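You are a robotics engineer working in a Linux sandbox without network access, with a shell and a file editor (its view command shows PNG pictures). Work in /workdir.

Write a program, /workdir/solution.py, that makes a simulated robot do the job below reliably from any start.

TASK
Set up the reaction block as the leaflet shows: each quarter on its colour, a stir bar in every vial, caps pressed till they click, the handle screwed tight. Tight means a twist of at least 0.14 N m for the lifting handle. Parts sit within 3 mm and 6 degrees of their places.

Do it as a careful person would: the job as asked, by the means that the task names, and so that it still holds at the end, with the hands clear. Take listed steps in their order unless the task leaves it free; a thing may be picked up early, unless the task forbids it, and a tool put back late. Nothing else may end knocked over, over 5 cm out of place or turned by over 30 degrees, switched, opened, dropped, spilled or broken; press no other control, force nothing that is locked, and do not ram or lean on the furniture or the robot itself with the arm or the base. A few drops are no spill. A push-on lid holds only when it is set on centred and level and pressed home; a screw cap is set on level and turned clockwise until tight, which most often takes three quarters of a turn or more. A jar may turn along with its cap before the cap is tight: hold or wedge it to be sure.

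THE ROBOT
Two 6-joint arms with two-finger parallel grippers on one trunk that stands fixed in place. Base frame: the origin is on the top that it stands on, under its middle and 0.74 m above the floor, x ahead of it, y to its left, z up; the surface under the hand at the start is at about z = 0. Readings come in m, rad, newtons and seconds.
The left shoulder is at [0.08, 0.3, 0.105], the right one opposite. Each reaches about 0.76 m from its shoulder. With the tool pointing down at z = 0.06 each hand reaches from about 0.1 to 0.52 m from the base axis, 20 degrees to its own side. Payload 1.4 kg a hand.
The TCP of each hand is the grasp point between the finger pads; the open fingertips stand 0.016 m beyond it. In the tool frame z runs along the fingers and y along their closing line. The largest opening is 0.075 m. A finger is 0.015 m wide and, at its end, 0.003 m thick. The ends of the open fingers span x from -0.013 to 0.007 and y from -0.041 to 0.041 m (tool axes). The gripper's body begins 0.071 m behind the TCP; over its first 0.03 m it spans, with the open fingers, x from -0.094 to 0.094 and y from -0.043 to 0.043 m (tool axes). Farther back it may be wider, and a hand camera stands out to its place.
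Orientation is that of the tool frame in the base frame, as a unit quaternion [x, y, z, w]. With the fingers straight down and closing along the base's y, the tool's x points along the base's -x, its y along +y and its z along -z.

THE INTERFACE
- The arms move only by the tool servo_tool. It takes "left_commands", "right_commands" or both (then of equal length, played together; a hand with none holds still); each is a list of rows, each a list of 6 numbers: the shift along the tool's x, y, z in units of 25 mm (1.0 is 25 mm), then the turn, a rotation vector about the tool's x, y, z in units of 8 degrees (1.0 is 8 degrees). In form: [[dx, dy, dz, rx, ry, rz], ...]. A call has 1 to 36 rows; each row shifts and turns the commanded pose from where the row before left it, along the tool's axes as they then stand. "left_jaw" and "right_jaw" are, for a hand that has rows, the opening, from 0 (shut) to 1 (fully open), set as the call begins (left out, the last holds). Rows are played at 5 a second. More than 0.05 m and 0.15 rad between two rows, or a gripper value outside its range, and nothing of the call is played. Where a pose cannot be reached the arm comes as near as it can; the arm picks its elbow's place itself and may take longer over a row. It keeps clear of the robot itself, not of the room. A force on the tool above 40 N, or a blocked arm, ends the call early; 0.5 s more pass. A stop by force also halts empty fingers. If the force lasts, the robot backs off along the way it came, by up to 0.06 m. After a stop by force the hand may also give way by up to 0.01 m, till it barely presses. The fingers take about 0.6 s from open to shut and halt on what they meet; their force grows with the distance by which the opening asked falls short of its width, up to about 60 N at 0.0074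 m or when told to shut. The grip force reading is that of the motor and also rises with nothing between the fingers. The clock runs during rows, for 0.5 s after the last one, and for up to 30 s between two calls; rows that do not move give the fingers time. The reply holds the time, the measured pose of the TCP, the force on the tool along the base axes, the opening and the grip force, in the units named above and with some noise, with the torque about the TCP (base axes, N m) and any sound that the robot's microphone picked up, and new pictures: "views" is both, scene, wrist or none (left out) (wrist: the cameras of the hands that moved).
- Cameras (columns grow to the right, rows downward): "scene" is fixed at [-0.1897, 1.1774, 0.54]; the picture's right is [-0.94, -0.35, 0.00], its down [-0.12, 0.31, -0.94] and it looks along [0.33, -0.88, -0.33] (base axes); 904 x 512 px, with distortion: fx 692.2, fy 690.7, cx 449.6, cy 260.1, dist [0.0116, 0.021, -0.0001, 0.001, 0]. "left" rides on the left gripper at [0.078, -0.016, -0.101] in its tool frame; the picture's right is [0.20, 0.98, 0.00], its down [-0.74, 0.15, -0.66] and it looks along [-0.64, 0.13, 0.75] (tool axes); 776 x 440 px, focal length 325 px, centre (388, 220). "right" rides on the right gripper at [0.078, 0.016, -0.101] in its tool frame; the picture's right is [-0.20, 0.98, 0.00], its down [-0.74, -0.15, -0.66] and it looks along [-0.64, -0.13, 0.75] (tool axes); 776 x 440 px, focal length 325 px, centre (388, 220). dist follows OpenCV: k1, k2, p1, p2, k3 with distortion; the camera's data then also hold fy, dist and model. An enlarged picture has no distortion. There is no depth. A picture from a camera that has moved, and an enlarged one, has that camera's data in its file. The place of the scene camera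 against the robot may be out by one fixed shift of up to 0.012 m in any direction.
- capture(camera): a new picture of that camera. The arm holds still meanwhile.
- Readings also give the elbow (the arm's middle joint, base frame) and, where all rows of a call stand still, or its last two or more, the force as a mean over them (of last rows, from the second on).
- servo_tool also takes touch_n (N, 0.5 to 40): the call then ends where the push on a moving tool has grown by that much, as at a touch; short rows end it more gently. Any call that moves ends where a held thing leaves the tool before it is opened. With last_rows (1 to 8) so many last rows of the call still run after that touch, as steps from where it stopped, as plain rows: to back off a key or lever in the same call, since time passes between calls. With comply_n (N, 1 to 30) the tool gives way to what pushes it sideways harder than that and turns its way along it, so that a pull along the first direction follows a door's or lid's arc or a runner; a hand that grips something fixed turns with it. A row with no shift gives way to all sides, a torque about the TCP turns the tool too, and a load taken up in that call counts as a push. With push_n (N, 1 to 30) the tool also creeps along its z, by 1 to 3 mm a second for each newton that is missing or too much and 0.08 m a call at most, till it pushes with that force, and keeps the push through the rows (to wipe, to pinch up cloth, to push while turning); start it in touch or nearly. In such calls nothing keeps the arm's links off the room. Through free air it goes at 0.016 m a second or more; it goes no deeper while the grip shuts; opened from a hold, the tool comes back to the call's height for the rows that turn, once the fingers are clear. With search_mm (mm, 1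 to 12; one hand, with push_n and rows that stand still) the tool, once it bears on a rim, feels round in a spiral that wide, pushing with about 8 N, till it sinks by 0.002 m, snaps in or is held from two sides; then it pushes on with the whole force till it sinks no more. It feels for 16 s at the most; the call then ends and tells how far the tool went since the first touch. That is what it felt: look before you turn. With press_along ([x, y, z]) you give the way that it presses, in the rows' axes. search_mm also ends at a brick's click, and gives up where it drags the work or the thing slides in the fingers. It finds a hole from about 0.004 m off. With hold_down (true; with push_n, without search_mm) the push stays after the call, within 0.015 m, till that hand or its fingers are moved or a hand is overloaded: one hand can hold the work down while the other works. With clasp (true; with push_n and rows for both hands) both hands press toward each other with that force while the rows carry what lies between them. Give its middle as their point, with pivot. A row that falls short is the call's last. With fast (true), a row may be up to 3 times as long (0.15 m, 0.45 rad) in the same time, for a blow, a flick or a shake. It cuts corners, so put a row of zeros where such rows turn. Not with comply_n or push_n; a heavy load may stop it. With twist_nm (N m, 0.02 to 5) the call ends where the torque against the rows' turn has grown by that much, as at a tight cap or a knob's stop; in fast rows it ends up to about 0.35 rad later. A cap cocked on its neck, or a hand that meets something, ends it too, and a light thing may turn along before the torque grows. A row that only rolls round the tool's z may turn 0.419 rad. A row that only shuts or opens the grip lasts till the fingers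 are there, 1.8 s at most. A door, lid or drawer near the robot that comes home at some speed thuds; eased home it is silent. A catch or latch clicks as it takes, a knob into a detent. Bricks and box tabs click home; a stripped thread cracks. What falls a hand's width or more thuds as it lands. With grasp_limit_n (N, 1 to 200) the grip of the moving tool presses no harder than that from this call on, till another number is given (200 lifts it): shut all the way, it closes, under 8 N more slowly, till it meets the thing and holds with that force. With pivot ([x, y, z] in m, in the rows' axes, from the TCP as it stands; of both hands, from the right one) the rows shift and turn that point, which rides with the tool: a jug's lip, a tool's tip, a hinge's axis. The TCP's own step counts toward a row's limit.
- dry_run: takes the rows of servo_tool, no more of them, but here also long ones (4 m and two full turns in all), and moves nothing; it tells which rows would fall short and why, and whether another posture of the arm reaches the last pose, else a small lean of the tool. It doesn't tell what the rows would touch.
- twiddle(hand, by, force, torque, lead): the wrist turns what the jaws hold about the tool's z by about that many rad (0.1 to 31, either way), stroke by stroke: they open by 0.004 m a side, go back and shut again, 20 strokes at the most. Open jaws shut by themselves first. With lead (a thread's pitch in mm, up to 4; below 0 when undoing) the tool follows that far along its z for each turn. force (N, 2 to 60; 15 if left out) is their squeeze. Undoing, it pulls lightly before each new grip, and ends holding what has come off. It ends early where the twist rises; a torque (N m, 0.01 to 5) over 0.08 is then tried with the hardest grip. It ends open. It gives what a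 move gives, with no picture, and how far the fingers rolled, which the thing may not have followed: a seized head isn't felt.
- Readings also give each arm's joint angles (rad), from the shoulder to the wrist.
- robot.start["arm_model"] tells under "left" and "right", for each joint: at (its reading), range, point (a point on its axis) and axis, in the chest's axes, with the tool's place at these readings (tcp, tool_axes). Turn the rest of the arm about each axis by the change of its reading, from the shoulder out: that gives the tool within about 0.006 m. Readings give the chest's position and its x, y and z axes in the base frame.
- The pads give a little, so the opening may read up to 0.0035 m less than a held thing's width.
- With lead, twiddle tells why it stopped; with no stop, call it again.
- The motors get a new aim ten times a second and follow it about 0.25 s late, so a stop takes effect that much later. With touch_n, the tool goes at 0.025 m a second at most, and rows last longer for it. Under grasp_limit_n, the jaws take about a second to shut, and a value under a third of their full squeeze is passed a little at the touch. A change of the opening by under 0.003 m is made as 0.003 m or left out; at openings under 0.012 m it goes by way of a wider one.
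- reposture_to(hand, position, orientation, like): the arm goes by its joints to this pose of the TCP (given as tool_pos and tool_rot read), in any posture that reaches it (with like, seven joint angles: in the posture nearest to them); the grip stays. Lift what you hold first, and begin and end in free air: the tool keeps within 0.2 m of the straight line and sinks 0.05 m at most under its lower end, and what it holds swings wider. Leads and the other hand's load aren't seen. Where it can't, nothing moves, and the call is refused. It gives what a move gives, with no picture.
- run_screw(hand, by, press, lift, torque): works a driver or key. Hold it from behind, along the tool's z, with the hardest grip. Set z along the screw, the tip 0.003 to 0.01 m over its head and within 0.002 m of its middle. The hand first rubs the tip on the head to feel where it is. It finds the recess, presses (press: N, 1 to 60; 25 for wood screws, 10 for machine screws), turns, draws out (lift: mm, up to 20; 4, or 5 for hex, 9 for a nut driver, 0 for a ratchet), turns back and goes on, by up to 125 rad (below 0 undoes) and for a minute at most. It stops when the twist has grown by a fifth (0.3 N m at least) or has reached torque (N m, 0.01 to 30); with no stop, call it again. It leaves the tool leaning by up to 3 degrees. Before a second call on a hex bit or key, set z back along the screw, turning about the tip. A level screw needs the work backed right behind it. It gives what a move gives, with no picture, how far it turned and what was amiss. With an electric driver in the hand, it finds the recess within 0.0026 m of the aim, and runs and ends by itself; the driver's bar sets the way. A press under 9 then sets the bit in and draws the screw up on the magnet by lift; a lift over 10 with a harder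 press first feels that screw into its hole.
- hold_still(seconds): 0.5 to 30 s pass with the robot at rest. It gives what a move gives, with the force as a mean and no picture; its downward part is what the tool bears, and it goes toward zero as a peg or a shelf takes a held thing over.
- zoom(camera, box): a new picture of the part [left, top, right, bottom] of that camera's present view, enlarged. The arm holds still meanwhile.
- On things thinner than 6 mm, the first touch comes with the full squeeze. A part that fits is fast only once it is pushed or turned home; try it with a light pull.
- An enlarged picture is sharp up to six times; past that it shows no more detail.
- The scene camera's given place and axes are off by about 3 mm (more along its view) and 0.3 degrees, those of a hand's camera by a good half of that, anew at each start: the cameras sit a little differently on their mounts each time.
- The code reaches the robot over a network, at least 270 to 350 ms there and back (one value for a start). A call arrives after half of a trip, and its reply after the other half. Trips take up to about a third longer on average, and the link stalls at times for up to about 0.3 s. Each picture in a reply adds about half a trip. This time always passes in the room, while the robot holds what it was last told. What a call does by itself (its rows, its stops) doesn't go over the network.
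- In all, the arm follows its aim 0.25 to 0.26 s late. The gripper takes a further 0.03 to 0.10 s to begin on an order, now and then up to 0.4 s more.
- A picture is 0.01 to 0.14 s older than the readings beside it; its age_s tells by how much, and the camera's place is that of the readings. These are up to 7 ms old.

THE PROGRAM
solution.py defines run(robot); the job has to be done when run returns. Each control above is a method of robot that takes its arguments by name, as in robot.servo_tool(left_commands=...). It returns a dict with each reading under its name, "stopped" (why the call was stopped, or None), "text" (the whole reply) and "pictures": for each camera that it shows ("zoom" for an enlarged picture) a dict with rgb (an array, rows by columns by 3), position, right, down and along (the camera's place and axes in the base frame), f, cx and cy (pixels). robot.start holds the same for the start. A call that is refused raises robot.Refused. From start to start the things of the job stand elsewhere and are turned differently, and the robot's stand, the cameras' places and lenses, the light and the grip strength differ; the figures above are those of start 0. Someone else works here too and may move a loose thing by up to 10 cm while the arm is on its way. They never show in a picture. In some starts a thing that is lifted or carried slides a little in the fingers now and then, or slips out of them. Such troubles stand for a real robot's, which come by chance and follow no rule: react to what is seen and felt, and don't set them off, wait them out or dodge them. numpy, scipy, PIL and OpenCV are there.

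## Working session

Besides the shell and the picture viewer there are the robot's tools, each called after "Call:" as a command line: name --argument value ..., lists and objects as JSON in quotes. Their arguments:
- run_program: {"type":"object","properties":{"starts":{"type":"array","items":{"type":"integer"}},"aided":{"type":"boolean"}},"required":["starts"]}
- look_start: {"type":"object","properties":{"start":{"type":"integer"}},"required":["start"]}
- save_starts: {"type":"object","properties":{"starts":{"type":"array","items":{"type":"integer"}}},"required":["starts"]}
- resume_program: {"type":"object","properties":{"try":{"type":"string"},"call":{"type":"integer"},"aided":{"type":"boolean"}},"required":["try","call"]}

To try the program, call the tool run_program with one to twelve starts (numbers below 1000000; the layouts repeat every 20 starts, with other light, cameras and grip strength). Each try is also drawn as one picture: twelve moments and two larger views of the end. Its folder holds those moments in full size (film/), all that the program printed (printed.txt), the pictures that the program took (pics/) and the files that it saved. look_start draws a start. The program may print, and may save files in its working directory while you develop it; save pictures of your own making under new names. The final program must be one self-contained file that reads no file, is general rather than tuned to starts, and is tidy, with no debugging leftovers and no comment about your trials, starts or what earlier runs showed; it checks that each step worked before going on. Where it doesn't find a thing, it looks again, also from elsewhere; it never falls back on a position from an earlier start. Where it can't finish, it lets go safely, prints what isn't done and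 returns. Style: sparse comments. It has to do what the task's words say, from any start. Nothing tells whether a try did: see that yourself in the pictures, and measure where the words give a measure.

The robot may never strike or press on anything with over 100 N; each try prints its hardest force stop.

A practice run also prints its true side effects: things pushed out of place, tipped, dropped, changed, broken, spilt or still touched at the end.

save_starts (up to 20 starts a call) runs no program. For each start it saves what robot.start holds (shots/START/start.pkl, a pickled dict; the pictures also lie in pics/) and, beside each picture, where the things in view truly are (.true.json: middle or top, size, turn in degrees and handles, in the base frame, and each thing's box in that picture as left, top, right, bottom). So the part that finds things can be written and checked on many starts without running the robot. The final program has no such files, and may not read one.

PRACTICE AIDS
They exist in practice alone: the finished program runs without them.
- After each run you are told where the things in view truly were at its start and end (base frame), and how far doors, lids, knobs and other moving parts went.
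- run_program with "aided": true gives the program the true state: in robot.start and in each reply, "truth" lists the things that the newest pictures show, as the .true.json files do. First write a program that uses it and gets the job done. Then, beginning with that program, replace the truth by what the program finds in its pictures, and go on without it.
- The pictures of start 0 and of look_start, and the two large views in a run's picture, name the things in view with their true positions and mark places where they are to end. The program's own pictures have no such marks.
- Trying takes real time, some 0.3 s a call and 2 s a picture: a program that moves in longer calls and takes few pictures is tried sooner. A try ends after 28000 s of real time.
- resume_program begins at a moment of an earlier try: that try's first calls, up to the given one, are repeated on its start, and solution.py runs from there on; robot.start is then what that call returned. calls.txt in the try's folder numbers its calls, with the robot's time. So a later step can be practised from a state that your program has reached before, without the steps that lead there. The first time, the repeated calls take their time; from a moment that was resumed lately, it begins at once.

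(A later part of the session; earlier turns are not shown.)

```bash
cd /workdir && cat src/j_job.py
```

```text
class Moved(Trouble):
    pass


class Missing(Trouble):
    pass


class Watch(Cell):
    """Keeps track of the parts: on the table, in the hand and on the holder."""

    def near(self, point, reach):
        return [p for p in self.parts if not isinstance(p.shape, Leaflet) and norm(p.middle - point) < reach + p.shape.bound]

    def stack(self):
        return [self.stirrer] + [seat.part for seats in self.steps.values() for seat in seats if seat.part]

    def marks(self):
        return [p for p in self.stack() if not isinstance(p.shape, Bar)]

    def places(self, centre=None, reach=9):
        P = FLOOR_GRID + 0.003 * EZ
        P = P[(P[:, 0] > 0.09) & (radius(P - (0 if centre is None else centre)) < reach)]
        return P[self.distance(P[:, None] + 0.01 * EZ, [p for p in self.parts[2:] if not p.seat], -1) > 0.004]

    def take_stock(self, views):
        places = self.places()
        for shape in self.shapes:
            missing = shape.count - sum(p.shape is shape for p in self.parts)
            if missing:
                self.parts += detect(shape, views, [p for p in self.parts if not isinstance(p.shape, Leaflet)], places)[:missing]

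    def inspect(self, arm, part, earlier=()):
        """Measures a part that is at rest, and the hand against it."""
        view, before = self.look(arm, part.middle + barrel(part.shape.bound + 0.015, [-0.01 * EZ, 0.01 * EZ])), part.T
        others = [p for p in self.near(part.middle, 0.12) if p is not part]
        part.T = shifted(before, best_shift([*earlier, view], [part], others, 0.014))
        part.doubt = part.resting_doubt()
        adjust([*earlier, view], [part], others, 0.003, (0.0006, 0.12 * DEG))
        log('inspect', type(part.shape).__name__, agreement(view.traces), change(before, part.T) * 1e3, tr(part))
        shot(view, 'inspect')
        if agreement(view.traces)[0] < 0.42:
            part.T = before
            self.seek(arm, part)
            raise Moved("a part was not where it had been")
        arm.align(view)
        return view

    def seek(self, arm, part):
        views = [self.look(arm)]
        self.parts.remove(part)
        for more in (None, 0, 1):
            if more is not None:
                q, eyes = self.viewpoints(arm, part.middle * [1, 1, 0], (0.26, 0.3), 0.025, 0.11)
                if not len(q):
                    break
                self.travel(arm, q[(norm(eyes[:, None] - [v.eye for v in views]).min(1).clip(0, 0.1) - 0.02 * norm(q - arm.angles)).argmax()])
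                views.append(self.look(arm))
            found = detect(part.shape, views, self.near(part.middle, 0.3), self.places(part.middle, 0.14))
            log('seek', [(p.middle, round(p.score, 2), round(p.match, 2)) for p in found])
            shot(views[-1], 'seek')
            if found and more is not None:
                part.T = found[0].T
                self.parts.append(part)
                return

    def doubt_grip(self, part, loose=1):
        tool, sway = part.holder.tool, min(part.shape.sway * loose, 6 * DEG)
        doubt = np.diag(np.array([0.002 * loose, 0.001, 0.003 * loose, sway / 2, sway, sway / 2]) ** 2)
        part.doubt = moved_doubt(doubt, tool[:3, :3], part.T[:3, 3] - put(tool, 0.008 * EZ))

    def check_grip(self, view, part, others=()):
        """Measures the part in the hand, and looks for it more widely if it has slid."""
        self.doubt_grip(part)
        adjust([view], [part], others, 0.003)
        if part.match < 0.5 and part.points > 10:
            start, tries = part.gripped, [(part.match + 0.1, part.local, part.gripped)]
            for angle in np.array([0, -6, 6, -12, 12, -20, 20, -30, 30]) * DEG:
                part.local = pose(0.008 * EZ, about(1, angle)) @ pose(-0.008 * EZ) @ start
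                part.T = shifted(part.T, best_shift([view], [part], others, 0.012))
                part.gripped = part.local
                self.doubt_grip(part, 3)
                adjust([view], [part], others, 0.003)
                tries.append((part.match - 0.2 * abs(angle), part.local, part.local))
            log('SLID?', np.array([t[0] for t in tries]))
            part.match, part.local, part.gripped = max(tries, key=lambda t: t[0])
        part.holder.used = part.holder.used.moved_to(inv(part.local))

    def align(self, view, reach, loose=()):
        """Measures the hand's camera against what is on the holder, and with that some loose parts."""
        marks, arm = self.marks(), view.arm
        before, load = {p: p.local for p in [*marks, *loose]}, [arm.held] if arm.held else []
        if reach > 0.004:
            view.nudge(np.r_[-best_shift([view], marks, load, 2 * reach), 0, 0, 0])
        adjust([view], [*marks, *loose], load, min(reach, 0.004), (reach * 0.7, 0.4 * DEG))
        match, count = agreement(t for t in view.traces if t.part in marks)
        log('align', match, count, 'cam', change(arm.tool, view.tool) * 1e3)
        if match < 0.4:
            shot(view, 'lost')
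            for p, local in before.items():
                p.local = local
            self.follow_holder(arm)
            raise Moved("the holder was not where it had been")
        for p in marks[1:]:
            p.seat.confine()
        arm.align(view)

    def look_at_seat(self, arm, seat, part, wide=False):
        if wide or seat.below.part is self.stirrer:
            around = put(self.stirrer.T, RIM * EZ) + barrel(0.08, [0 * EZ])
        else:
            around = put(seat.T, seat.entry * EZ) + barrel(0.045, [0 * EZ])
        return self.look(arm, np.vstack([around, put(part.T, skin(part.shape))]))

    def register(self, arm, seat, reach, wide=False):
        """Measures the seat and the part in the hand in one picture."""
        view, before = self.look_at_seat(arm, seat, arm.held, wide), arm.held.local
        self.align(view, reach)
        traces = view.traces
        self.check_grip(view, arm.held, self.marks())
        view.traces += traces
        log('held', arm.held.match, arm.held.points, change(before, arm.held.local) * 1e3, tr(arm.held, seat.below.part))
        shot(view, 'register')

    def follow_holder(self, arm):
        view, centre = self.look(arm), self.stirrer.T
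        taken = {p.shape.paint: p for p in self.stack() if isinstance(p.shape, Quarter)}
        steps = grid(np.arange(-0.12, 0.121, 0.004), np.arange(-0.12, 0.121, 0.004), [0])
        poses = (centre @ pose(steps)[:, None] @ pose(R=about(2, np.arange(-40, 41, 4) * DEG))).reshape(-1, 4, 4)
        score = np.zeros(len(poses))
        for colour in QUADRANT:
            inner, outer = Quarter(colour).stencil() if colour in taken else (spots(0.009, 0, 8), spots(0.017, 0, 8))
            outer = spots(0.011, Quarter.height - 0.002, 6) if colour in taken else outer
            like = likeness(view.smooth, colour) * (hsv(view.smooth)[..., 2] > 0.25)
            for P, weight in ((inner[::1 + len(inner) // 12], 1), (outer, -0.5)):
                uv = view.pixel(put(poses @ quadrant(colour), P))
                score += weight * (view.pick(like, uv) * view.open_at(uv)).mean(1)
        stack, marks = self.stack(), self.marks()
        before = {p: p.T for p in stack}
        for p in stack:
            p.T = poses[score.argmax()] @ inv(centre) @ p.T
        cam = view.cam
        adjust([view], marks, [arm.held] if arm.held else [], 0.006, (0.006, 2 * DEG))
        match = agreement(view.traces)[0]
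        shot(view, 'follow')
        T = cam @ inv(view.cam) @ self.stirrer.T
        T = pose(put(T, RIM * EZ) * [1, 1, 0] + centre[2, 3] * EZ, about(2, yaw_of(T)))
        log('follow holder', score.max(), match, change(centre, T) * 1e3)
        for p in stack:
            p.T = (T @ inv(centre) if match > 0.45 else np.eye(4)) @ before[p]

    def sits(self, view, seat, part):
        """Measures a part that has been let go. Tells whether it rests in its seat."""
        part.T = shifted(part.T, (seat.T - part.T)[2, 3] * EZ)
        part.doubt = moved_doubt(doubts(0.0015, 2.5 * DEG, part.shape.spin, 0.003), np.eye(3), np.zeros(3))
        self.align(view, 0.004, [part])
        off = inv(seat.T) @ part.T
        log('verify', off[:3, 3] * 1e3, np.degrees([tilt_of(off), yaw_of(off)]), part.match, part.points, REC.truth(part))
        shot(view, 'verify')
        if isinstance(part.shape, Vial): log('floor', self.floor_contrast(view, part))
        low, level = (0.002, 3 * DEG) if isinstance(part.shape, (Ring, Quarter)) else (0.003, 5.5 * DEG)
        return part.match > 0.45 and part.points > 20 and off[2, 3] < low and tilt_of(off) < level and radius(off[:3, 3]) < 0.003

    def verify(self, arm, seat, part):
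        if self.sits(self.look_at_seat(arm, seat, part), seat, part):
            return
        if self.sits(self.look_down(arm, put(seat.T, seat.entry * EZ), part.shape.bound + 0.03, [part]), seat, part):
            return
        if part.match < 0.45:
            self.seek(arm, part)
        raise Trouble("a part did not come to rest in its seat")

    def floor_contrast(self, view, vial):
        """How uneven the vial's floor looks through its mouth."""
        P = grid(np.arange(-10, 11) * 1e-3, np.arange(-10, 11) * 1e-3, [0.004])
        eye = put(inv(vial.T), view.eye)
        P = put(vial.T, P[(radius(P) < 0.0095) & (radius(P + (eye - P) * (Vial.height - 0.004) / eye[2]) < 0.0115)])
        P = P[view.open_at(view.pixel(P)) & ~hidden(P, view.eye, [(p.shape, p.T) for p in self.marks() if isinstance(p.shape, Handle)])]
        light = tones(view.sample(view.pixel(P), cv2.GaussianBlur(view.smooth, (0, 0), view.f / 800)))[:, 0]
        log('floor points', len(P), np.degrees(np.arccos(unit(eye)[2])))
        return np.ptp(np.percentile(light, [4, 96])) if len(P) > 60 else 0.0

    def verify_bar(self, arm, seat, part):
        vial = seat.below.part
        part.T = vial.T @ pose(0.005 * EZ)
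        view = self.look_down(arm, part.middle, 0.04, [vial, part])
        self.align(view, 0.005)
        log('bar', self.floor_contrast(view, vial), REC.truth(part))
        shot(view, 'bar')


class Job(Watch):
    def prepare(self):
        self.survey()
        self.find_stirrer()
        self.learn_arms()
        self.parts.append(find_leaflet(self.views, self.stirrer) or Part(Leaflet(), pose(self.stirrer.T[:3, 3] + 0.14 * EX)))
        self.steps = leaflet_steps(self.stirrer)
        shapes = dict.fromkeys(seat.shape for seats in self.steps.values() for seat in seats)
        self.shapes = sorted(shapes, key=lambda shape: (shape.paint == "label", isinstance(shape, (Probe, Bar))))
        self.take_stock(self.views)
        self.level = level_map(self.views, [p for p in self.parts if p.shape.paint != "label" and p is not self.parts[1]])
        for part in self.parts:
            if isinstance(part.shape, (Probe, Handle)):
                self.fixtures.append(Part(Post(0.006, 0.03 if isinstance(part.shape, Probe) else 0.014), pose(part.T[:3, 3])))
            log('found', type(part.shape).__name__, part.middle * 1e3, np.degrees(tilt_of(part.T)))
        self.ground = 0.012

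    def take(self, part, move):
        arm, grip, shape = move.arm, move.grip, part.shape
        arm.drift, start, twist = np.zeros(6), part.T, inv(part.T) @ move.source
        grasp = lambda back: shifted(part.T @ twist @ grip.T, (part.T @ twist)[:3, :3] @ grip.back * back)
        views = [self.inspect(arm, part)] if self.approach(arm, grasp(HOVER), part.middle, grip.opening) else []
        self.travel(arm, inverse(arm.base, grasp(HOVER)), grip.opening)
        self.inspect(arm, part, views)
        if norm(put(start, shape.middle) - part.middle) > 0.015:
            raise Moved("a part had shifted")
        part.failed.append((arm, grasp(0)))
        arm.glide(grasp(0.022))
        arm.settle(grasp(0.022), within=0.001)
        arm.glide(grasp(0), 0.008, free=False)
        miss = arm.miss(grasp(0), np.zeros(3))
        if 0.0012 < norm(miss) < 0.005:
            arm.glide(grasp(0), free=False)
        log('at grasp', miss * 1e3, arm.miss(grasp(0), np.zeros(3)) * 1e3, arm.wrench)
        if norm(arm.miss(grasp(0), np.zeros(3))) < 0.004:
            arm.grip(0, grasp_limit_n=shape.squeeze)
            log('gap', arm.gap, grip.width)
        if not -0.0045 < arm.gap - grip.width < 0.003:
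            arm.grip(grip.opening)
            arm.glide(grasp(HOVER))
            raise Trouble("the grip failed")
        part.failed.pop()
        part.T = arm.tool @ inv(grip.T)
        part.hand_to(arm)
        arm.held, arm.held_gap, arm.used = part, arm.gap, grip
        arm.glide(shifted(arm.tool, 0.036 * (part.T[:3, 2] if isinstance(shape, Probe) else EZ)))

    def release(self, arm):
        part, grip = arm.held, arm.used
        back = part.T[:3, :3] @ grip.back
        part.hand_to(None)
        arm.held = None
        arm.grip(grip.opening)
        arm.glide(shifted(arm.tool, back * HOVER))

    def holding(self, arm, station):
        """The best pose for the part in the hand at that station."""
        cost, poses = rate(self, arm, arm.held, station, [arm.used])
        if not np.isfinite(cost[0]):
            raise Trouble("the place is out of reach with this grip")
        return poses[0]

    def put_down(self, arm, station):
        part, T = arm.held, self.holding(arm, station)
        self.travel(arm, inverse(arm.base, shifted(T, station.rise * EZ) @ inv(part.local)))
        view = self.look(arm, put(part.T, skin(part.shape) * 1.3))
        self.check_grip(view, part)
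        shot(view, 'in hand')
        arm.glide(shifted(T, 0.008 * EZ) @ inv(part.local))
        for depth in (0.003, 0.006, 0.009):
            goal = shifted(T, -depth * EZ) @ inv(part.local)
            arm.glide(goal, 0.004, free=False)
            log('put down', depth, arm.miss(goal, np.zeros(3)) * 1e3, arm.wrench)
            if arm.miss(goal, np.zeros(3))[2] > 0.003:
                break
        arm.relax()
        self.release(arm)

    def empty(self, arm):
        """Puts down what the hand holds, or looks for what it has lost."""
        part = arm.held
        try:
            if arm.gap > arm.held_gap - 0.005:
                spots = self.free_spots([part])
                stations = rests(part.shape, spots, False) * (not isinstance(part.shape, Probe)) + rests(part.shape, spots, True) * part.shape.symmetric
                costs = [rate(self, arm, part, s, [arm.used])[0][0] + 9 * (s.poses[0, 2, 2] < 0.5) for s in stations]
                return self.put_down(arm, stations[np.argmin(costs)])
        except Slipped:
            pass
        part.hand_to(None)
        arm.held = None
        log('LOST', type(part.shape).__name__, part.middle * 1e3)
        self.seek(arm, part)
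        log('TRUTH', REC.truth(part))

    def line_up(self, arm, seat):
        """Brings the part in the hand over its seat. Returns the tool's pose for each height of the part above that."""
        part, station = arm.held, seat.station()
        spin = inv(seat.T) @ (self.first_stroke(arm, station) if isinstance(seat.shape, Handle) else self.holding(arm, station))
        over = lambda height: shifted(seat.T @ spin, height * EZ) @ inv(part.local)
        if self.approach(arm, over(station.rise), put(self.stirrer.T, RIM * EZ)):
            self.register(arm, seat, 0.006, True)
        self.travel(arm, inverse(arm.base, over(station.rise)))
        for k, height in enumerate([station.rise] + [seat.entry + 0.004] * 3):
            arm.settle(over(height), part.local[:3, 3], 0.0012)
            before = arm.miss(over(height), part.local[:3, 3])
            self.register(arm, seat, 0.002 if k else 0.005)
            miss = arm.miss(over(height), part.local[:3, 3])
            log('line up', k, miss * 1e3, np.degrees(change(arm.tool, over(height))[3:]))
            if k and norm(miss - before) < 0.001:
                break
        arm.settle(over(height), part.local[:3, 3], 0.0005)
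        return over

    def sink(self, arm, over, height, push=0):
        """Lowers the part to that height, and stirs it about if it catches. Returns the height that it has got to."""
        reached = lambda: arm.miss(over(0), arm.held.local[:3, 3])[2]
        arm.glide(over(height), 0.005, free=False, push=push)
        for size in (0.0015, 0.003):
            log('sink', height, arm.miss(over(0), arm.held.local[:3, 3]) * 1e3, arm.wrench)
            if reached() > height + 0.0035:
                ring = heading(np.arange(13) * np.pi / 4) * size * ramp(np.arange(13), 12, 9)[:, None]
                path = inverse(arm.base, np.array([shifted(over(reached()), d) for d in ring]))
                arm.follow(path, 0.004, free=False, push=min((reached() - height) / 0.003, 2.5))
            else:
                break
        return reached()

    def enter(self, arm, seat):
        """Brings the part in the hand into the mouth of its seat, and on as far as the fingers can follow."""
        shape, failure = seat.shape, None
        for _ in range(5 if isinstance(shape, (Handle, Probe)) else 3):
            try:
                over = self.line_up(arm, seat)
            except Moved as moved:
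                failure = moved
                continue
            if isinstance(shape, Bar):
                arm.settle(over(0), arm.held.local[:3, 3], 0.0005)
                log('bar over', arm.miss(over(0), arm.held.local[:3, 3]) * 1e3)
                return over
            height, inside = self.sink(arm, over, max(seat.entry - 0.008, 0)), seat.entry - 0.003
            if height < inside and height > arm.used.early + 0.001 and shape.fall:
                height = self.sink(arm, over, arm.used.early, 0.7)
            if height < min(inside, shape.fall or 1):
                return over
            arm.glide(over(seat.entry + 0.006), free=False)
            failure = Trouble("a part did not go in")
            log('TROUBLE', failure, height)
        raise failure

    def insert(self, arm, seat):
        part, clicks = arm.held, self.clicks
        over = self.enter(arm, seat)
        if isinstance(part.shape, Cap):
            self.press(arm, over, part.local[:3, 3], 20, clicks)
        elif isinstance(part.shape, Handle):
            self.screw(arm, over)
        elif not isinstance(part.shape, Bar):
            arm.relax()
        self.release(arm)
        (self.verify_bar if isinstance(part.shape, Bar) else self.verify)(arm, seat, part)
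        if isinstance(part.shape, Cap):
            self.thumb(arm, seat, part, over(0)[:3, :3], clicks)
        part.seat, seat.part = seat, part
        if not isinstance(part.shape, Bar):
            seat.confine()

    def press(self, arm, over, point, most, clicks):
        """Bears straight down, harder and harder till it clicks, and steers against the hand's sliding aside."""
        height = lambda: arm.miss(over(0), point)[2]
        steer = np.zeros(6)
        for force in (f for f in (4, 7, 10, 13, 16, 20, 24, 28) if f <= most):
            if self.clicks > clicks or height() < -0.005:
                break
            q = inverse(arm.base, over(height()))
            arm.bear(arm.motor_angles(q), arm.give(q, force * DOWN, point) + force * steer)
            steer += 0.6 * (inverse(arm.base, over(height())) - arm.angles) / max(force, 6)
            log('press', force, arm.miss(over(0), point) * 1e3, np.degrees(change(over(0), arm.tool)[3:]), arm.wrench, arm.gap)
        arm.relax()

    def thumb(self, arm, seat, cap, R, clicks):
        """Presses a cap that has not clicked yet with the tips of the shut fingers."""
        tip = np.array([0.001 - 0.006 * np.clip(R[2, 0] / 0.1, -1, 1), 0, 0.016])
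        over = lambda height: pose(put(cap.T, Cap.height * EZ) + height * EZ - R @ tip, R)
        for _ in range(2):
            if self.clicks > clicks:
                return
            self.travel(arm, inverse(arm.base, shifted(over(0), -0.03 * R[:, 2])), 0.01)
            self.verify(arm, seat, cap)
            self.travel(arm, inverse(arm.base, over(0.015)))
            arm.grip(0, grasp_limit_n=10)
            arm.settle(over(0.004), tip)
            arm.glide(over(0), 0.004, free=False)
            self.press(arm, over, tip, 28, clicks)
            arm.glide(shifted(over(0), -0.03 * R[:, 2]), free=False)
        if self.clicks == clicks:
            raise Trouble("a cap did not click")

    def strokes(self, arm, T, local):
        """Turns of the handle, running clockwise, over the widest range that is free."""
        angles = np.arange(180, -181, -5) * DEG
        tools = T @ pose(R=about(2, angles)) @ inv(local)
        q = inverse(arm.base, tools)
        good = (arm.leeway(q) > 0.04) & (abs(q[:, 4]) < 0.7)
        good[good] = self.clearance(arm, q[good], arm.used.opening, skip=[arm.held]) > 0.004
        runs = [list(run) for ok, run in itertools.groupby(range(len(q)), good.__getitem__) if ok]
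        return angles[min(runs, key=lambda run: abs(np.array(run) - 36).min())] if runs else angles[36:37]

    def first_stroke(self, arm, station):
        T = self.holding(arm, station)
        angles = self.strokes(arm, T, arm.held.local)
        station.poses = T @ pose(R=about(2, angles[angles < 61 * DEG][:6]))
        return self.holding(arm, station)

    def screw(self, arm, over):
        """Turns the handle, stroke by stroke, till the twist stops it twice running, the second time with a fresh grip."""
        local, T = arm.held.local, over(0) @ arm.held.local
        angles = self.strokes(arm, T, local)
        turned = lambda: yaw_of(inv(T) @ arm.held.T)
        path = lambda angles: inverse(arm.base, shifted(T, 0.002 * EZ) @ pose(R=about(2, angles)) @ inv(local))
        stroke, total, stalled = angles[angles < 1e-3][:28], 0, False
        log('strokes', np.degrees(angles[[0, -1]]), arm.held.T[:3, 3] * 1e3)
        while total < 50:
            arm.follow(path(stroke), 0.012 if stalled else 0.025, free=False, push=1, twist_nm=0.2)
            gain, stopped = stroke[0] - turned(), "torque" in (arm.stopped or "")
            total += max(gain, 0.3)
            log('stroke', total / 2 / np.pi, np.degrees(gain), (arm.held.T - T)[:3, 3] * 1e3, arm.wrench, arm.gap)
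            if stalled and stopped and gain < 20 * DEG:
                return arm.relax()
            stalled, stroke = stopped, angles[max(0, abs(angles).argmin() - 8):][:28]
            arm.grip(arm.used.opening)
            arm.follow(path(np.linspace(turned(), stroke[0], 20)))
            arm.grip(0, grasp_limit_n=Handle.squeeze)
        self.release(arm)
        raise Trouble("the handle did not get tight")

    def fetch(self, seat):
        """Takes a part for the seat, and brings it there or to a place on the way."""
        loose = lambda: [p for p in self.parts if p.shape is seat.shape and not p.seat]
        if not loose():
            self.survey()
            self.take_stock(self.views)
        if not loose():
            raise Missing("a part was not found")
        part, move = plan(self, loose(), seat.station())
        log('PLAN', type(seat.shape).__name__, seat.shape.paint, move.cost, move.arm.name, part.middle * 1e3, 'tilt', np.degrees(np.arccos(-move.grip.T[2, 2])),
            '' if move.station.final else 'relay', move.station.poses[0][:3, 3] * 1e3)
        if not np.isfinite(move.cost):
            raise Missing("a part is out of reach")
        self.take(part, move)
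        if move.station.final:
            self.insert(move.arm, seat)
        else:
            self.put_down(move.arm, move.station)

    def fill(self, seat):
        failure = Trouble("a part could not be seated")
        for _ in range(8):
            try:
                for arm in self.arms:
                    if arm.held:
                        self.empty(arm)
                self.fetch(seat)
            except Missing:
                raise
            except Trouble as trouble:
                failure = trouble
                log('TROUBLE', trouble)
            if seat.part:
                return
        raise failure

    def work(self):
        self.prepare()
        for name, seats in self.steps.items():
            while any(s.part is None for s in seats):
                checkpoint(self)
                self.fill(hardest(self, [s for s in seats if s.part is None]))
        for arm in self.arms:
            self.park(arm)
```

```bash
cd /workdir && cat src/a_kin.py src/b_shapes.py src/c_view.py
```

```text
import copy
import functools
import itertools

import cv2
import numpy as np
from scipy.optimize import least_squares
from scipy.spatial.transform import Rotation

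DEG = np.pi / 180
EX, EY, EZ = np.eye(3)

# Arm joints: azimuth, shoulder, elbow, wrist pitch, wrist yaw, roll.
SHOULDER = (0.02, 0.1051)
UPPER, FORE, WRIST, TOOL = 0.264, (0.245, 0.06), 0.074, np.array([0.044, 0, 0.1663])
LOW = np.array([-2.5, -1.2, 0.72, -1.5, -1.45, -2.05])
HIGH = np.array([2.5, 2.0, 3.0, 1.536, 1.45, 2.05])
TOOL_AXES = np.array([[0.0, 0, 1], [0, 1, 0], [-1, 0, 0]])


def unit(v):
    return v / np.maximum(np.linalg.norm(v, axis=-1, keepdims=True), 1e-12)


def norm(v):
    return np.linalg.norm(v, axis=-1)


def wrap(a):
    return (a + np.pi) % (2 * np.pi) - np.pi


def grid(*axes):
    return np.stack(np.meshgrid(*axes, indexing="ij"), -1).reshape(-1, len(axes)).astype(float)


def turn(v):
    return cv2.Rodrigues(np.asarray(v, float))[0]


def turn_of(R):
    return Rotation.from_matrix(R).as_rotvec()


def about(axis, angle):
    c, s = np.cos(angle), np.sin(angle)
    i, j = (axis + 1) % 3, (axis + 2) % 3
    R = np.zeros(np.shape(angle) + (3, 3))
    R[..., axis, axis] = 1
    R[..., i, i] = R[..., j, j] = c
    R[..., j, i], R[..., i, j] = s, -s
    return R


def pose(p=(0, 0, 0), R=np.eye(3)):
    T = np.zeros(np.broadcast_shapes(np.shape(p)[:-1], np.shape(R)[:-2]) + (4, 4))
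    T[..., :3, :3], T[..., :3, 3], T[..., 3, 3] = R, p, 1
    return T


def spins(step, span=360):
    return pose(R=about(2, np.arange(0, span, step) * DEG))


def inv(T):
    return np.linalg.inv(T)


def put(T, P):
    return P @ np.swapaxes(T[..., :3, :3], -1, -2) + (T[..., None, :3, 3] if T.ndim > 2 else T[:3, 3])


def shifted(T, d):
    T = T.copy()
    T[..., :3, 3] += d
    return T


def nudged(T, x):
    return pose(T[:3, 3] + x[:3], turn(x[3:]) @ T[:3, :3])


def change(A, B):
    return np.r_[B[:3, 3] - A[:3, 3], turn_of(B[:3, :3] @ A[:3, :3].T)]


def yaw_of(T):
    return np.arctan2(T[1, 0], T[0, 0])


def tilt_of(T):
    return np.arccos(np.clip(T[2, 2], -1, 1))


def heading(a):
    return np.stack([np.cos(a), np.sin(a), 0 * a], -1)


def links(base, q):
    """Poses of upper arm, forearm, wrist link and tool for joint angles q (..., 6)."""
    q = np.asarray(q, float)
    Z = about(2, q[..., 0])
    upper = pose(base + Z @ [SHOULDER[0], 0, SHOULDER[1]], Z @ about(1, q[..., 1]))
    fore = upper @ pose([0, 0, UPPER], about(1, q[..., 2] - np.pi / 2))
    wrist = fore @ pose([FORE[0], 0, FORE[1]], about(1, q[..., 3]))
    hand = wrist @ pose([WRIST, 0, 0], about(2, q[..., 4]) @ about(0, q[..., 5]))
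    return upper, fore, wrist, hand @ pose(TOOL_AXES @ TOOL, TOOL_AXES)


def forward(base, q):
    return links(base, q)[3]


def inverse(base, T):
    W = T[..., :3, 3] - T[..., :3, :3] @ TOOL - base
    azimuth = np.arctan2(W[..., 1], W[..., 0])
    M = about(2, -azimuth) @ T[..., :3, :3] @ TOOL_AXES.T
    pitch = np.arctan2(-M[..., 2, 0], M[..., 0, 0])
    r = np.hypot(W[..., 0], W[..., 1]) - SHOULDER[0] - WRIST * np.cos(pitch)
    h = W[..., 2] - SHOULDER[1] + WRIST * np.sin(pitch)
    fore = np.hypot(*FORE)
    bend = np.arccos(np.clip((r * r + h * h - UPPER ** 2 - fore ** 2) / (2 * UPPER * fore), -1, 1))
    shoulder = np.arctan2(r, h) - np.arctan2(fore * np.sin(bend), UPPER + fore * np.cos(bend))
    elbow = bend + np.arctan2(FORE[1], FORE[0])
    return np.stack([azimuth, shoulder, elbow, wrap(pitch - shoulder - elbow + np.pi / 2),
                     np.arcsin(np.clip(M[..., 1, 0], -1, 1)), np.arctan2(-M[..., 1, 2], M[..., 1, 1])], -1)


def leeway(q):
    return np.minimum(q - LOW, HIGH - q).min(-1)


def aimed(base, p, tilt=0.0, roll=0.0, side=0.0):
    """Tool pose at p, leaning away from the arm's base by tilt and to its left by side."""
    Z = about(2, np.arctan2(p[1] - base[1], p[0] - base[0]))
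    return pose(p, Z @ about(1, -tilt) @ about(0, side) @ np.diag([-1.0, 1, -1]) @ about(2, roll))




def radius(P):
    return np.hypot(P[..., 0], P[..., 1])


def tube(P, inner, outer, low, high):
    r = radius(P)
    d = np.maximum(r - outer, np.maximum(low - P[..., 2], P[..., 2] - high))
    return np.maximum(d, inner - r) if inner else d


def block(P, low, high):
    return np.maximum(np.subtract(low, P), P - high).max(-1)


def circle(r, z, n, face, paint, centre=(0, 0), start=0.0, span=2 * np.pi):
    """An edge: points, tangents, the way (outward, upward) in which its face lies, and that face's paint."""
    a = start + (np.arange(n) + 0.5) * span / n
    return heading(a) * r + [*centre, z], heading(a + np.pi / 2), heading(a) * face[0] + EZ * face[1], paint


def line(a, b, n, face, paint):
    a, b = np.array(a, float), np.array(b, float)
    return a + (b - a) * np.linspace(0.08, 0.92, n)[:, None], np.tile(unit(b - a), (n, 1)), np.tile(face, (n, 1)), paint


def flanks(eye, r, low, high, n, paint):
    a, half = np.arctan2(eye[1], eye[0]), np.arccos(min(1.0, r / max(radius(eye), 1e-6)))
    return [line(d * r + low * EZ, d * r + high * EZ, n, -d, paint) for d in heading(np.array([a - half, a + half]))]


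INWARD, OUTWARD, UPWARD, DOWNWARD = (-1, 0), (1, 0), (0, 1), (0, -1)
QUADRANT = {"yellow": 0, "green": np.pi / 2, "blue": np.pi, "red": -np.pi / 2}
PLATE, FLOOR, RIM, POST, STUD = 0.066, 0.072, 0.084, 0.106, 0.118
PITCH_CIRCLE = 0.037


def spots(r, z, n):
    return circle(r, z, n, INWARD, None)[0]


class Shape:
    """Lean and spin say how far a resting part may be off its guess, and sway how far it may turn in the fingers.
    Drop is the height of its painted body, fall that from which it may be left to slide into its seat, and play its room there."""
    opaque, symmetric, paint, lean, spin, sway, count = True, True, "steel", 4 * DEG, 1e-4, 1.2 * DEG, 1
    outer, height, drop, fall, play, squeeze, least = 0.0, 0.0, 0.0, 0.0, 0.001, 25, 0.85

    def __init__(self, paint=None):
        self.paint = paint or self.paint
        self.middle = EZ * self.height / 2
        self.bound = np.hypot(self.outer, self.height / 2)

    def stencil(self):
        """Points of the top face, and points just beside it."""
        return spots(self.outer * 0.6, self.height - 0.002, 8), spots(self.outer + 0.005, self.height - 0.002, 12)

    def hides(self, P):
        return self.distance(P) < -0.0002


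class Leaflet(Shape):
    """A board that leans back along x, with the origin in the middle of its foot."""
    outer, height = 0.33, 0.28

    def distance(self, P):
        return np.maximum(block(P, (0, -0.215, -0.1), (0.2, 0.215, self.height)), 0.48 * P[..., 2] - 0.877 * P[..., 0])


class Stirrer(Shape):
    outer, height, symmetric = 0.15, STUD, False

    def edges(self, eye):
        dots = [circle(0.013, FLOOR, 28, INWARD, c, 0.036 * heading(a + np.pi / 4)[:2]) for c, a in QUADRANT.items()]
        return dots + [circle(0.062, RIM - 0.002, 40, OUTWARD, "steel"), circle(0.066, RIM - 0.0003, 40, INWARD, "steel"),
                       circle(0.008, POST - 0.001, 12, INWARD, "steel"), circle(0.002, STUD, 8, INWARD, "steel"),
                       *flanks(eye, 0.008, FLOOR + 0.012, POST, 6, "steel")]

    def distance(self, P):
        rim = np.maximum(tube(P, 0.062, 0.066, PLATE, RIM), (P[..., 2] - RIM + 0.064 - radius(P)) * 0.707)
        ribs = np.maximum(tube(P, 0, 0.062, PLATE, FLOOR + 0.008), np.minimum(abs(P[..., 0]), abs(P[..., 1])) - 0.0015)
        return np.minimum.reduce([block(P, (-0.125, -0.08, -0.1), (0.081, 0.08, 0.056)), tube(P, 0, 0.077, 0.05, PLATE),
                                  tube(P, 0, 0.066, 0.05, FLOOR), rim, ribs, tube(P, 0, 0.008, FLOOR, POST), tube(P, 0, 0.003, POST, STUD)])


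class Ring(Shape):
    inner, outer, height, paint = 0.0666, 0.075, 0.028, "white"
    drop, fall, sway, squeeze = height, 0.012, 5 * DEG, 50

    def stencil(self):
        return spots(0.071, self.height, 24), np.vstack([spots(0.059, self.height, 16), spots(0.083, self.height, 16)])

    def edges(self, eye):
        return [circle(self.outer, 0.0275, 48, INWARD, "white"), circle(self.outer, 0.001, 48, UPWARD, "white"),
                circle(self.inner, 0.026, 48, OUTWARD, "white"), circle(self.inner, 0.0017, 48, UPWARD, "white"),
                *flanks(eye, self.outer, 0, self.height, 4, "white")]

    def distance(self, P):
        return np.maximum(tube(P, self.inner, self.outer, 0, self.height), (P[..., 2] - 0.026 + self.inner - radius(P)) * 0.707)


class Quarter(Shape):
    """Its origin lies under the vial hole, its x points away from the holder's axis."""
    outer, height, symmetric = 0.044, 0.034, False
    arc, flat, nose, bore, depth = 0.0609, 0.0019, 0.0095, 0.0142, 0.029
    socket, drop, lean, spin = np.array([0.0061, -0.0298]), height, 6 * DEG, 8 * DEG
    fall, sway, squeeze = 0.009, 5 * DEG, 45

    def stencil(self):
        P = grid(np.arange(-0.036, 0.037, 0.006), np.arange(-0.051, 0.052, 0.006), [self.height])
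        d = self.outline(P)
        return P[(d < -0.002) & (radius(P) > self.bore + 0.002)][::2], P[(d > 0.002) & (d < 0.007)][::2]

    def outline(self, P):
        Q = P + EX * PITCH_CIRCLE
        return np.maximum.reduce([radius(Q) - self.arc, self.nose - Q[..., 0], self.flat - (Q[..., 0] - abs(Q[..., 1])) * 0.7071])

    def corners(self):
        far, near = np.sqrt(self.arc ** 2 - self.flat ** 2), self.nose * np.sqrt(2) - self.flat
        P = np.array([[near, self.flat, 0], [far, self.flat, 0], [self.flat, far, 0], [self.flat, near, 0]])
        return P @ about(2, np.pi / 4) - EX * PITCH_CIRCLE

    def edges(self, eye):
        C, top, half, paint = self.corners() + EZ * 0.0003, EZ * 0.0333, np.pi / 4 - np.arcsin(self.flat / self.arc), self.paint
        out = [circle(self.arc, z, 14, face, paint, (-PITCH_CIRCLE, 0), -half, 2 * half) for z, face in ((0.0003, UPWARD), (0.0336, INWARD))]
        out += [circle(self.bore, 0.0325, 24, OUTWARD, paint)]
        for i, j, n in ((0, 1, 10), (2, 3, 10), (3, 0, 3)):
            out += [line(C[i], C[j], n, EZ, paint), line(C[i] + top, C[j] + top, n, np.cross(EZ, unit(C[j] - C[i])), paint)]
        out += [line(c, c + top, 5, -unit(c), paint) for c in C]
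        if paint == "red":
            out += [circle(0.0025, 0.0325, 10, OUTWARD, paint, self.socket)]
        return out

    def distance(self, P):
        body = np.maximum.reduce([self.outline(P), -P[..., 2], P[..., 2] - 0.0336])
        r = np.minimum(radius(P) - self.bore, radius(P[..., :2] - self.socket) - 0.0025 if self.paint == "red" else 1)
        hole = np.minimum(r, (r + 0.0325 - P[..., 2]) * 0.707)
        return np.maximum(body, -np.maximum(hole, self.height - self.depth - P[..., 2]))


class Handle(Shape):
    outer, height, shaft, neck, paint = 0.014, 0.074, 0.007, 0.0566, "black"
    drop, play, squeeze = height - neck, 0.0002, 35

    def edges(self, eye):
        return [circle(0.0118, self.height, 20, INWARD, "black"), circle(0.0134, self.neck, 24, UPWARD, "black"),
                circle(self.shaft, 0, 20, UPWARD, "steel"), circle(self.shaft, 0.0135, 20, UPWARD, "steel"),
                *flanks(eye, 0.0137, self.neck, 0.071, 5, "black"), *flanks(eye, self.shaft, 0, self.neck, 14, "steel")]

    def distance(self, P):
        return np.minimum(tube(P, 0, self.shaft, 0, 0.07), tube(P, 0, 0.0134, self.neck, self.height))


class Probe(Shape):
    outer, height, rod, neck, paint = 0.0065, 0.1, 0.002, 0.0768, "orange"
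    drop, fall = height - neck, 0.012

    def edges(self, eye):
        return [circle(self.outer, 0.098, 16, INWARD, "orange"), circle(self.outer, self.neck, 16, UPWARD, "orange"),
                *flanks(eye, self.outer, self.neck, self.height, 8, "orange"), *flanks(eye, self.rod, 0, self.neck, 18, "steel")]

    def distance(self, P):
        return np.minimum(tube(P, 0, self.rod, 0, self.height), tube(P, 0, self.outer, self.neck, 0.098))


class Vial(Shape):
    outer, height, label, opaque, paint = 0.0137, 0.0617, (0.0378, 0.0478), False, "label"
    count, lean, fall = 4, 1.5 * DEG, 0.017

    def edges(self, eye):
        return [circle(0.0139, self.label[0], 28, UPWARD, "band"), circle(0.0139, self.label[1], 28, DOWNWARD, "band"),
                circle(self.outer, self.height, 24, INWARD, "glass"), circle(0.0126, 0.001, 20, INWARD, "glass"),
                *flanks(eye, 0.0139, *self.label, 4, "band"), *flanks(eye, self.outer, 0, self.height, 12, "glass")]

    def distance(self, P):
        return tube(P, 0, self.outer, 0, self.height)

    def hides(self, P):
        return tube(P, 0.0121, 0.0136, self.label[0] + 0.002, self.label[1] - 0.0003) < 0


class Cap(Shape):
    outer, height, paint = 0.0169, 0.012, "orange"
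    count, lean, drop, play, squeeze = 4, 8 * DEG, height, 0.0005, 35

    def edges(self, eye):
        return [circle(self.outer, 0.0108, 28, INWARD, "orange"), circle(self.outer, 0.0003, 28, UPWARD, "orange"),
                *flanks(eye, self.outer, 0, self.height, 3, "orange")]

    def distance(self, P):
        return np.maximum(tube(P, 0, self.outer, 0, self.height), (radius(P) - self.outer + P[..., 2] - 0.0108) * 0.707)


class Bar(Shape):
    """A short rod along y, with the origin in its middle."""
    outer, thick, symmetric, paint = 0.009, 0.0035, False, "label"
    count, lean, spin, drop, squeeze, least = 4, 2 * DEG, 10 * DEG, 0.002, 12, 1.36

    def stencil(self):
        return grid([0], np.linspace(-0.006, 0.006, 4), [0.001]), spots(1, 0, 12) * [0.008, 0.0135, 0]

    def edges(self, eye):
        R = about(0, -np.pi / 2)
        rod = [circle(0.0022, -self.outer, 10, UPWARD, "label"), circle(0.0022, self.outer, 10, DOWNWARD, "label"),
               *flanks(eye @ R, 0.0034, -0.007, 0.007, 8, "label")]
        return [(P @ R.T, along @ R.T, face @ R.T, paint) for P, along, face, paint in rod]

    def distance(self, P):
        return tube(P[..., [2, 0, 1]], 0, self.thick, -self.outer, self.outer)


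class Post(Shape):
    def __init__(self, outer, height):
        self.outer, self.height = outer, height
        super().__init__()

    def distance(self, P):
        return tube(P, 0, self.outer, 0, self.height)


def doubts(shift, lean, spin=None, rise=None):
    return np.diag(np.array([shift, shift, rise or shift, lean, lean, spin or lean]) ** 2)


def moved_doubt(doubt, axes, offset):
    """A doubt given along these axes, as it is in the room's axes at a point that far off."""
    A = np.kron(np.eye(2), axes)
    A[:3, 3:] = np.cross(axes.T, offset).T
    return A @ doubt @ A.T


class Part:
    """A thing with its pose: in the room, or in the frame of the tool that holds it."""

    def __init__(self, shape, T, doubt=None):
        self.shape, self.holder, self.local, self.seat = shape, None, T, None
        self.doubt, self.failed, self.gripped = self.resting_doubt() if doubt is None else doubt, [], None

    def resting_doubt(self):
        lean, spin = (self.shape.lean, self.shape.spin) if self.T[2, 2] > 0.5 else (3 * DEG, 8 * DEG)
        return moved_doubt(doubts(0.004, lean, spin), np.eye(3), self.T[:3, 3] - self.middle)

    @property
    def T(self):
        return self.holder.tool @ self.local if self.holder else self.local

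    @T.setter
    def T(self, T):
        self.local = inv(self.holder.tool) @ T if self.holder else T

    @property
    def middle(self):
        return put(self.T, self.shape.middle)

    def pose_in(self, view):
        return view.tool @ self.local if self.holder is view.arm else self.T

    def nudge(self, x):
        self.T = nudged(self.T, x)

    def strayed(self):
        """How far a part in the hand has moved since it was gripped."""
        return change(self.holder.tool @ self.gripped, self.T) if self.holder else np.zeros(6)

    def shunned(self, arms, grips, poses):
        """Added costs for grips like those that failed on this part."""
        tools = poses @ np.array([g.T for _ in arms for g in grips])
        same = lambda arm: np.repeat([a is arm for a in arms], len(grips))
        return sum(1.5 * same(arm) * ramp(norm((tools - T)[:, :3].reshape(-1, 12)), 0.7, 0.2) for arm, T in self.failed)

    def hand_to(self, arm):
        T, self.holder = self.T, arm
        self.T = T
        self.gripped = self.local


FINGER = np.array([[0.016, -0.005, 0.0035], [-0.010, -0.027, 0.0086], [-0.032, -0.046, 0.016],
                   [-0.046, -0.060, 0.023], [-0.057, -0.094, 0.027], [-0.072, -0.094, 0.027]])
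FINGER_EDGE = 0.007


def finger_slices(gap):
    """Corners of both fingers, level by level, in the tool frame: (2, levels, 4, 3)."""
    return np.array([[[[x, side * (gap / 2 + t), z] for x in (FINGER_EDGE, back) for t in (0, thick)]
                      for z, back, thick in FINGER] for side in (-1, 1)])


class View:
    def __init__(self, picture, arm):
        self.arm, self.joints, self.gap = arm, arm.joints(), arm.gap
        self.f, self.centre = picture["f"], np.array([picture["cx"], picture["cy"]]) - 0.5
        self.size = np.array(picture["rgb"].shape[1::-1])
        balanced = picture["rgb"][..., :3].astype(np.float32) * arm.balance
        self.smooth = np.clip(cv2.GaussianBlur(balanced, (0, 0), 0.7) + 0.5, 0, 255).astype(np.uint8)
        self.update()
        self.free = self.unmasked()

    def update(self):
        self.place(self.arm.true_pose(self.joints) @ self.arm.lens)

    def place(self, cam):
        self.cam, self.eye, self.back, self.tool = cam, cam[:3, 3], inv(cam), cam @ inv(self.arm.lens)

    def nudge(self, x):
        self.place(nudged(self.cam, x))

    def pixel(self, P):
        Q = put(self.back, P)
        return self.centre + self.f * Q[..., :2] / np.maximum(Q[..., 2:], 0.005)

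    def ray(self, uv):
        d = (np.asarray(uv, float) - self.centre) / self.f
        return unit(np.concatenate([d, np.ones(d.shape[:-1] + (1,))], -1) @ self.cam[:3, :3].T)

    def at_height(self, uv, z):
        d = self.ray(uv)
        return self.eye + d * (z - self.eye[2]) / np.minimum(d[..., 2:], -0.02)

    def inside(self, uv, border=2):
        return ((uv > border) & (uv < self.size - 1 - border)).all(-1)

    def cover(self, bodies):
        """The pixels that these convex bodies take up."""
        mask = np.zeros(self.smooth.shape[:2], np.uint8)
        for P in bodies:
            P = P[put(self.back, P)[:, 2] > 0.005]
            if len(P):
                cv2.fillConvexPoly(mask, cv2.convexHull(np.round(np.clip(self.pixel(P), -9000, 9000)).astype(np.int32)), 1)
        k = 2 * int(self.f * 0.006) + 1
        return cv2.dilate(mask, np.ones((k, k), np.uint8)) > 0

    def unmasked(self):
        body = grid((-0.09, 0.009), (-0.045, 0.045), (-0.07, -0.088))
        fingers = [f[k:k + 2].reshape(-1, 3) for f in finger_slices(self.gap) for k in range(len(f) - 1)]
        return ~self.cover(put(self.tool, P) for P in fingers + [body])

    def pick(self, image, uv):
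        i = np.clip(uv + 0.5, 0, self.size - 1).astype(int)
        return image[i[..., 1], i[..., 0]]

    def open_at(self, uv):
        return self.inside(uv) & self.pick(self.free, uv)

    def sample(self, uv, image=None):
        image = self.smooth if image is None else image
        flat = np.clip(uv.reshape(-1, 2), 0, self.size - 1.001)
        i = flat.astype(int)
        a, b = (flat - i).T.reshape((2, -1) + (1,) * (image.ndim - 2))
        x, y = i.T
        out = (image[y, x] * (1 - a) + image[y, x + 1] * a) * (1 - b) + (image[y + 1, x] * (1 - a) + image[y + 1, x + 1] * a) * b
        return out.reshape(uv.shape[:-1] + image.shape[2:])
```

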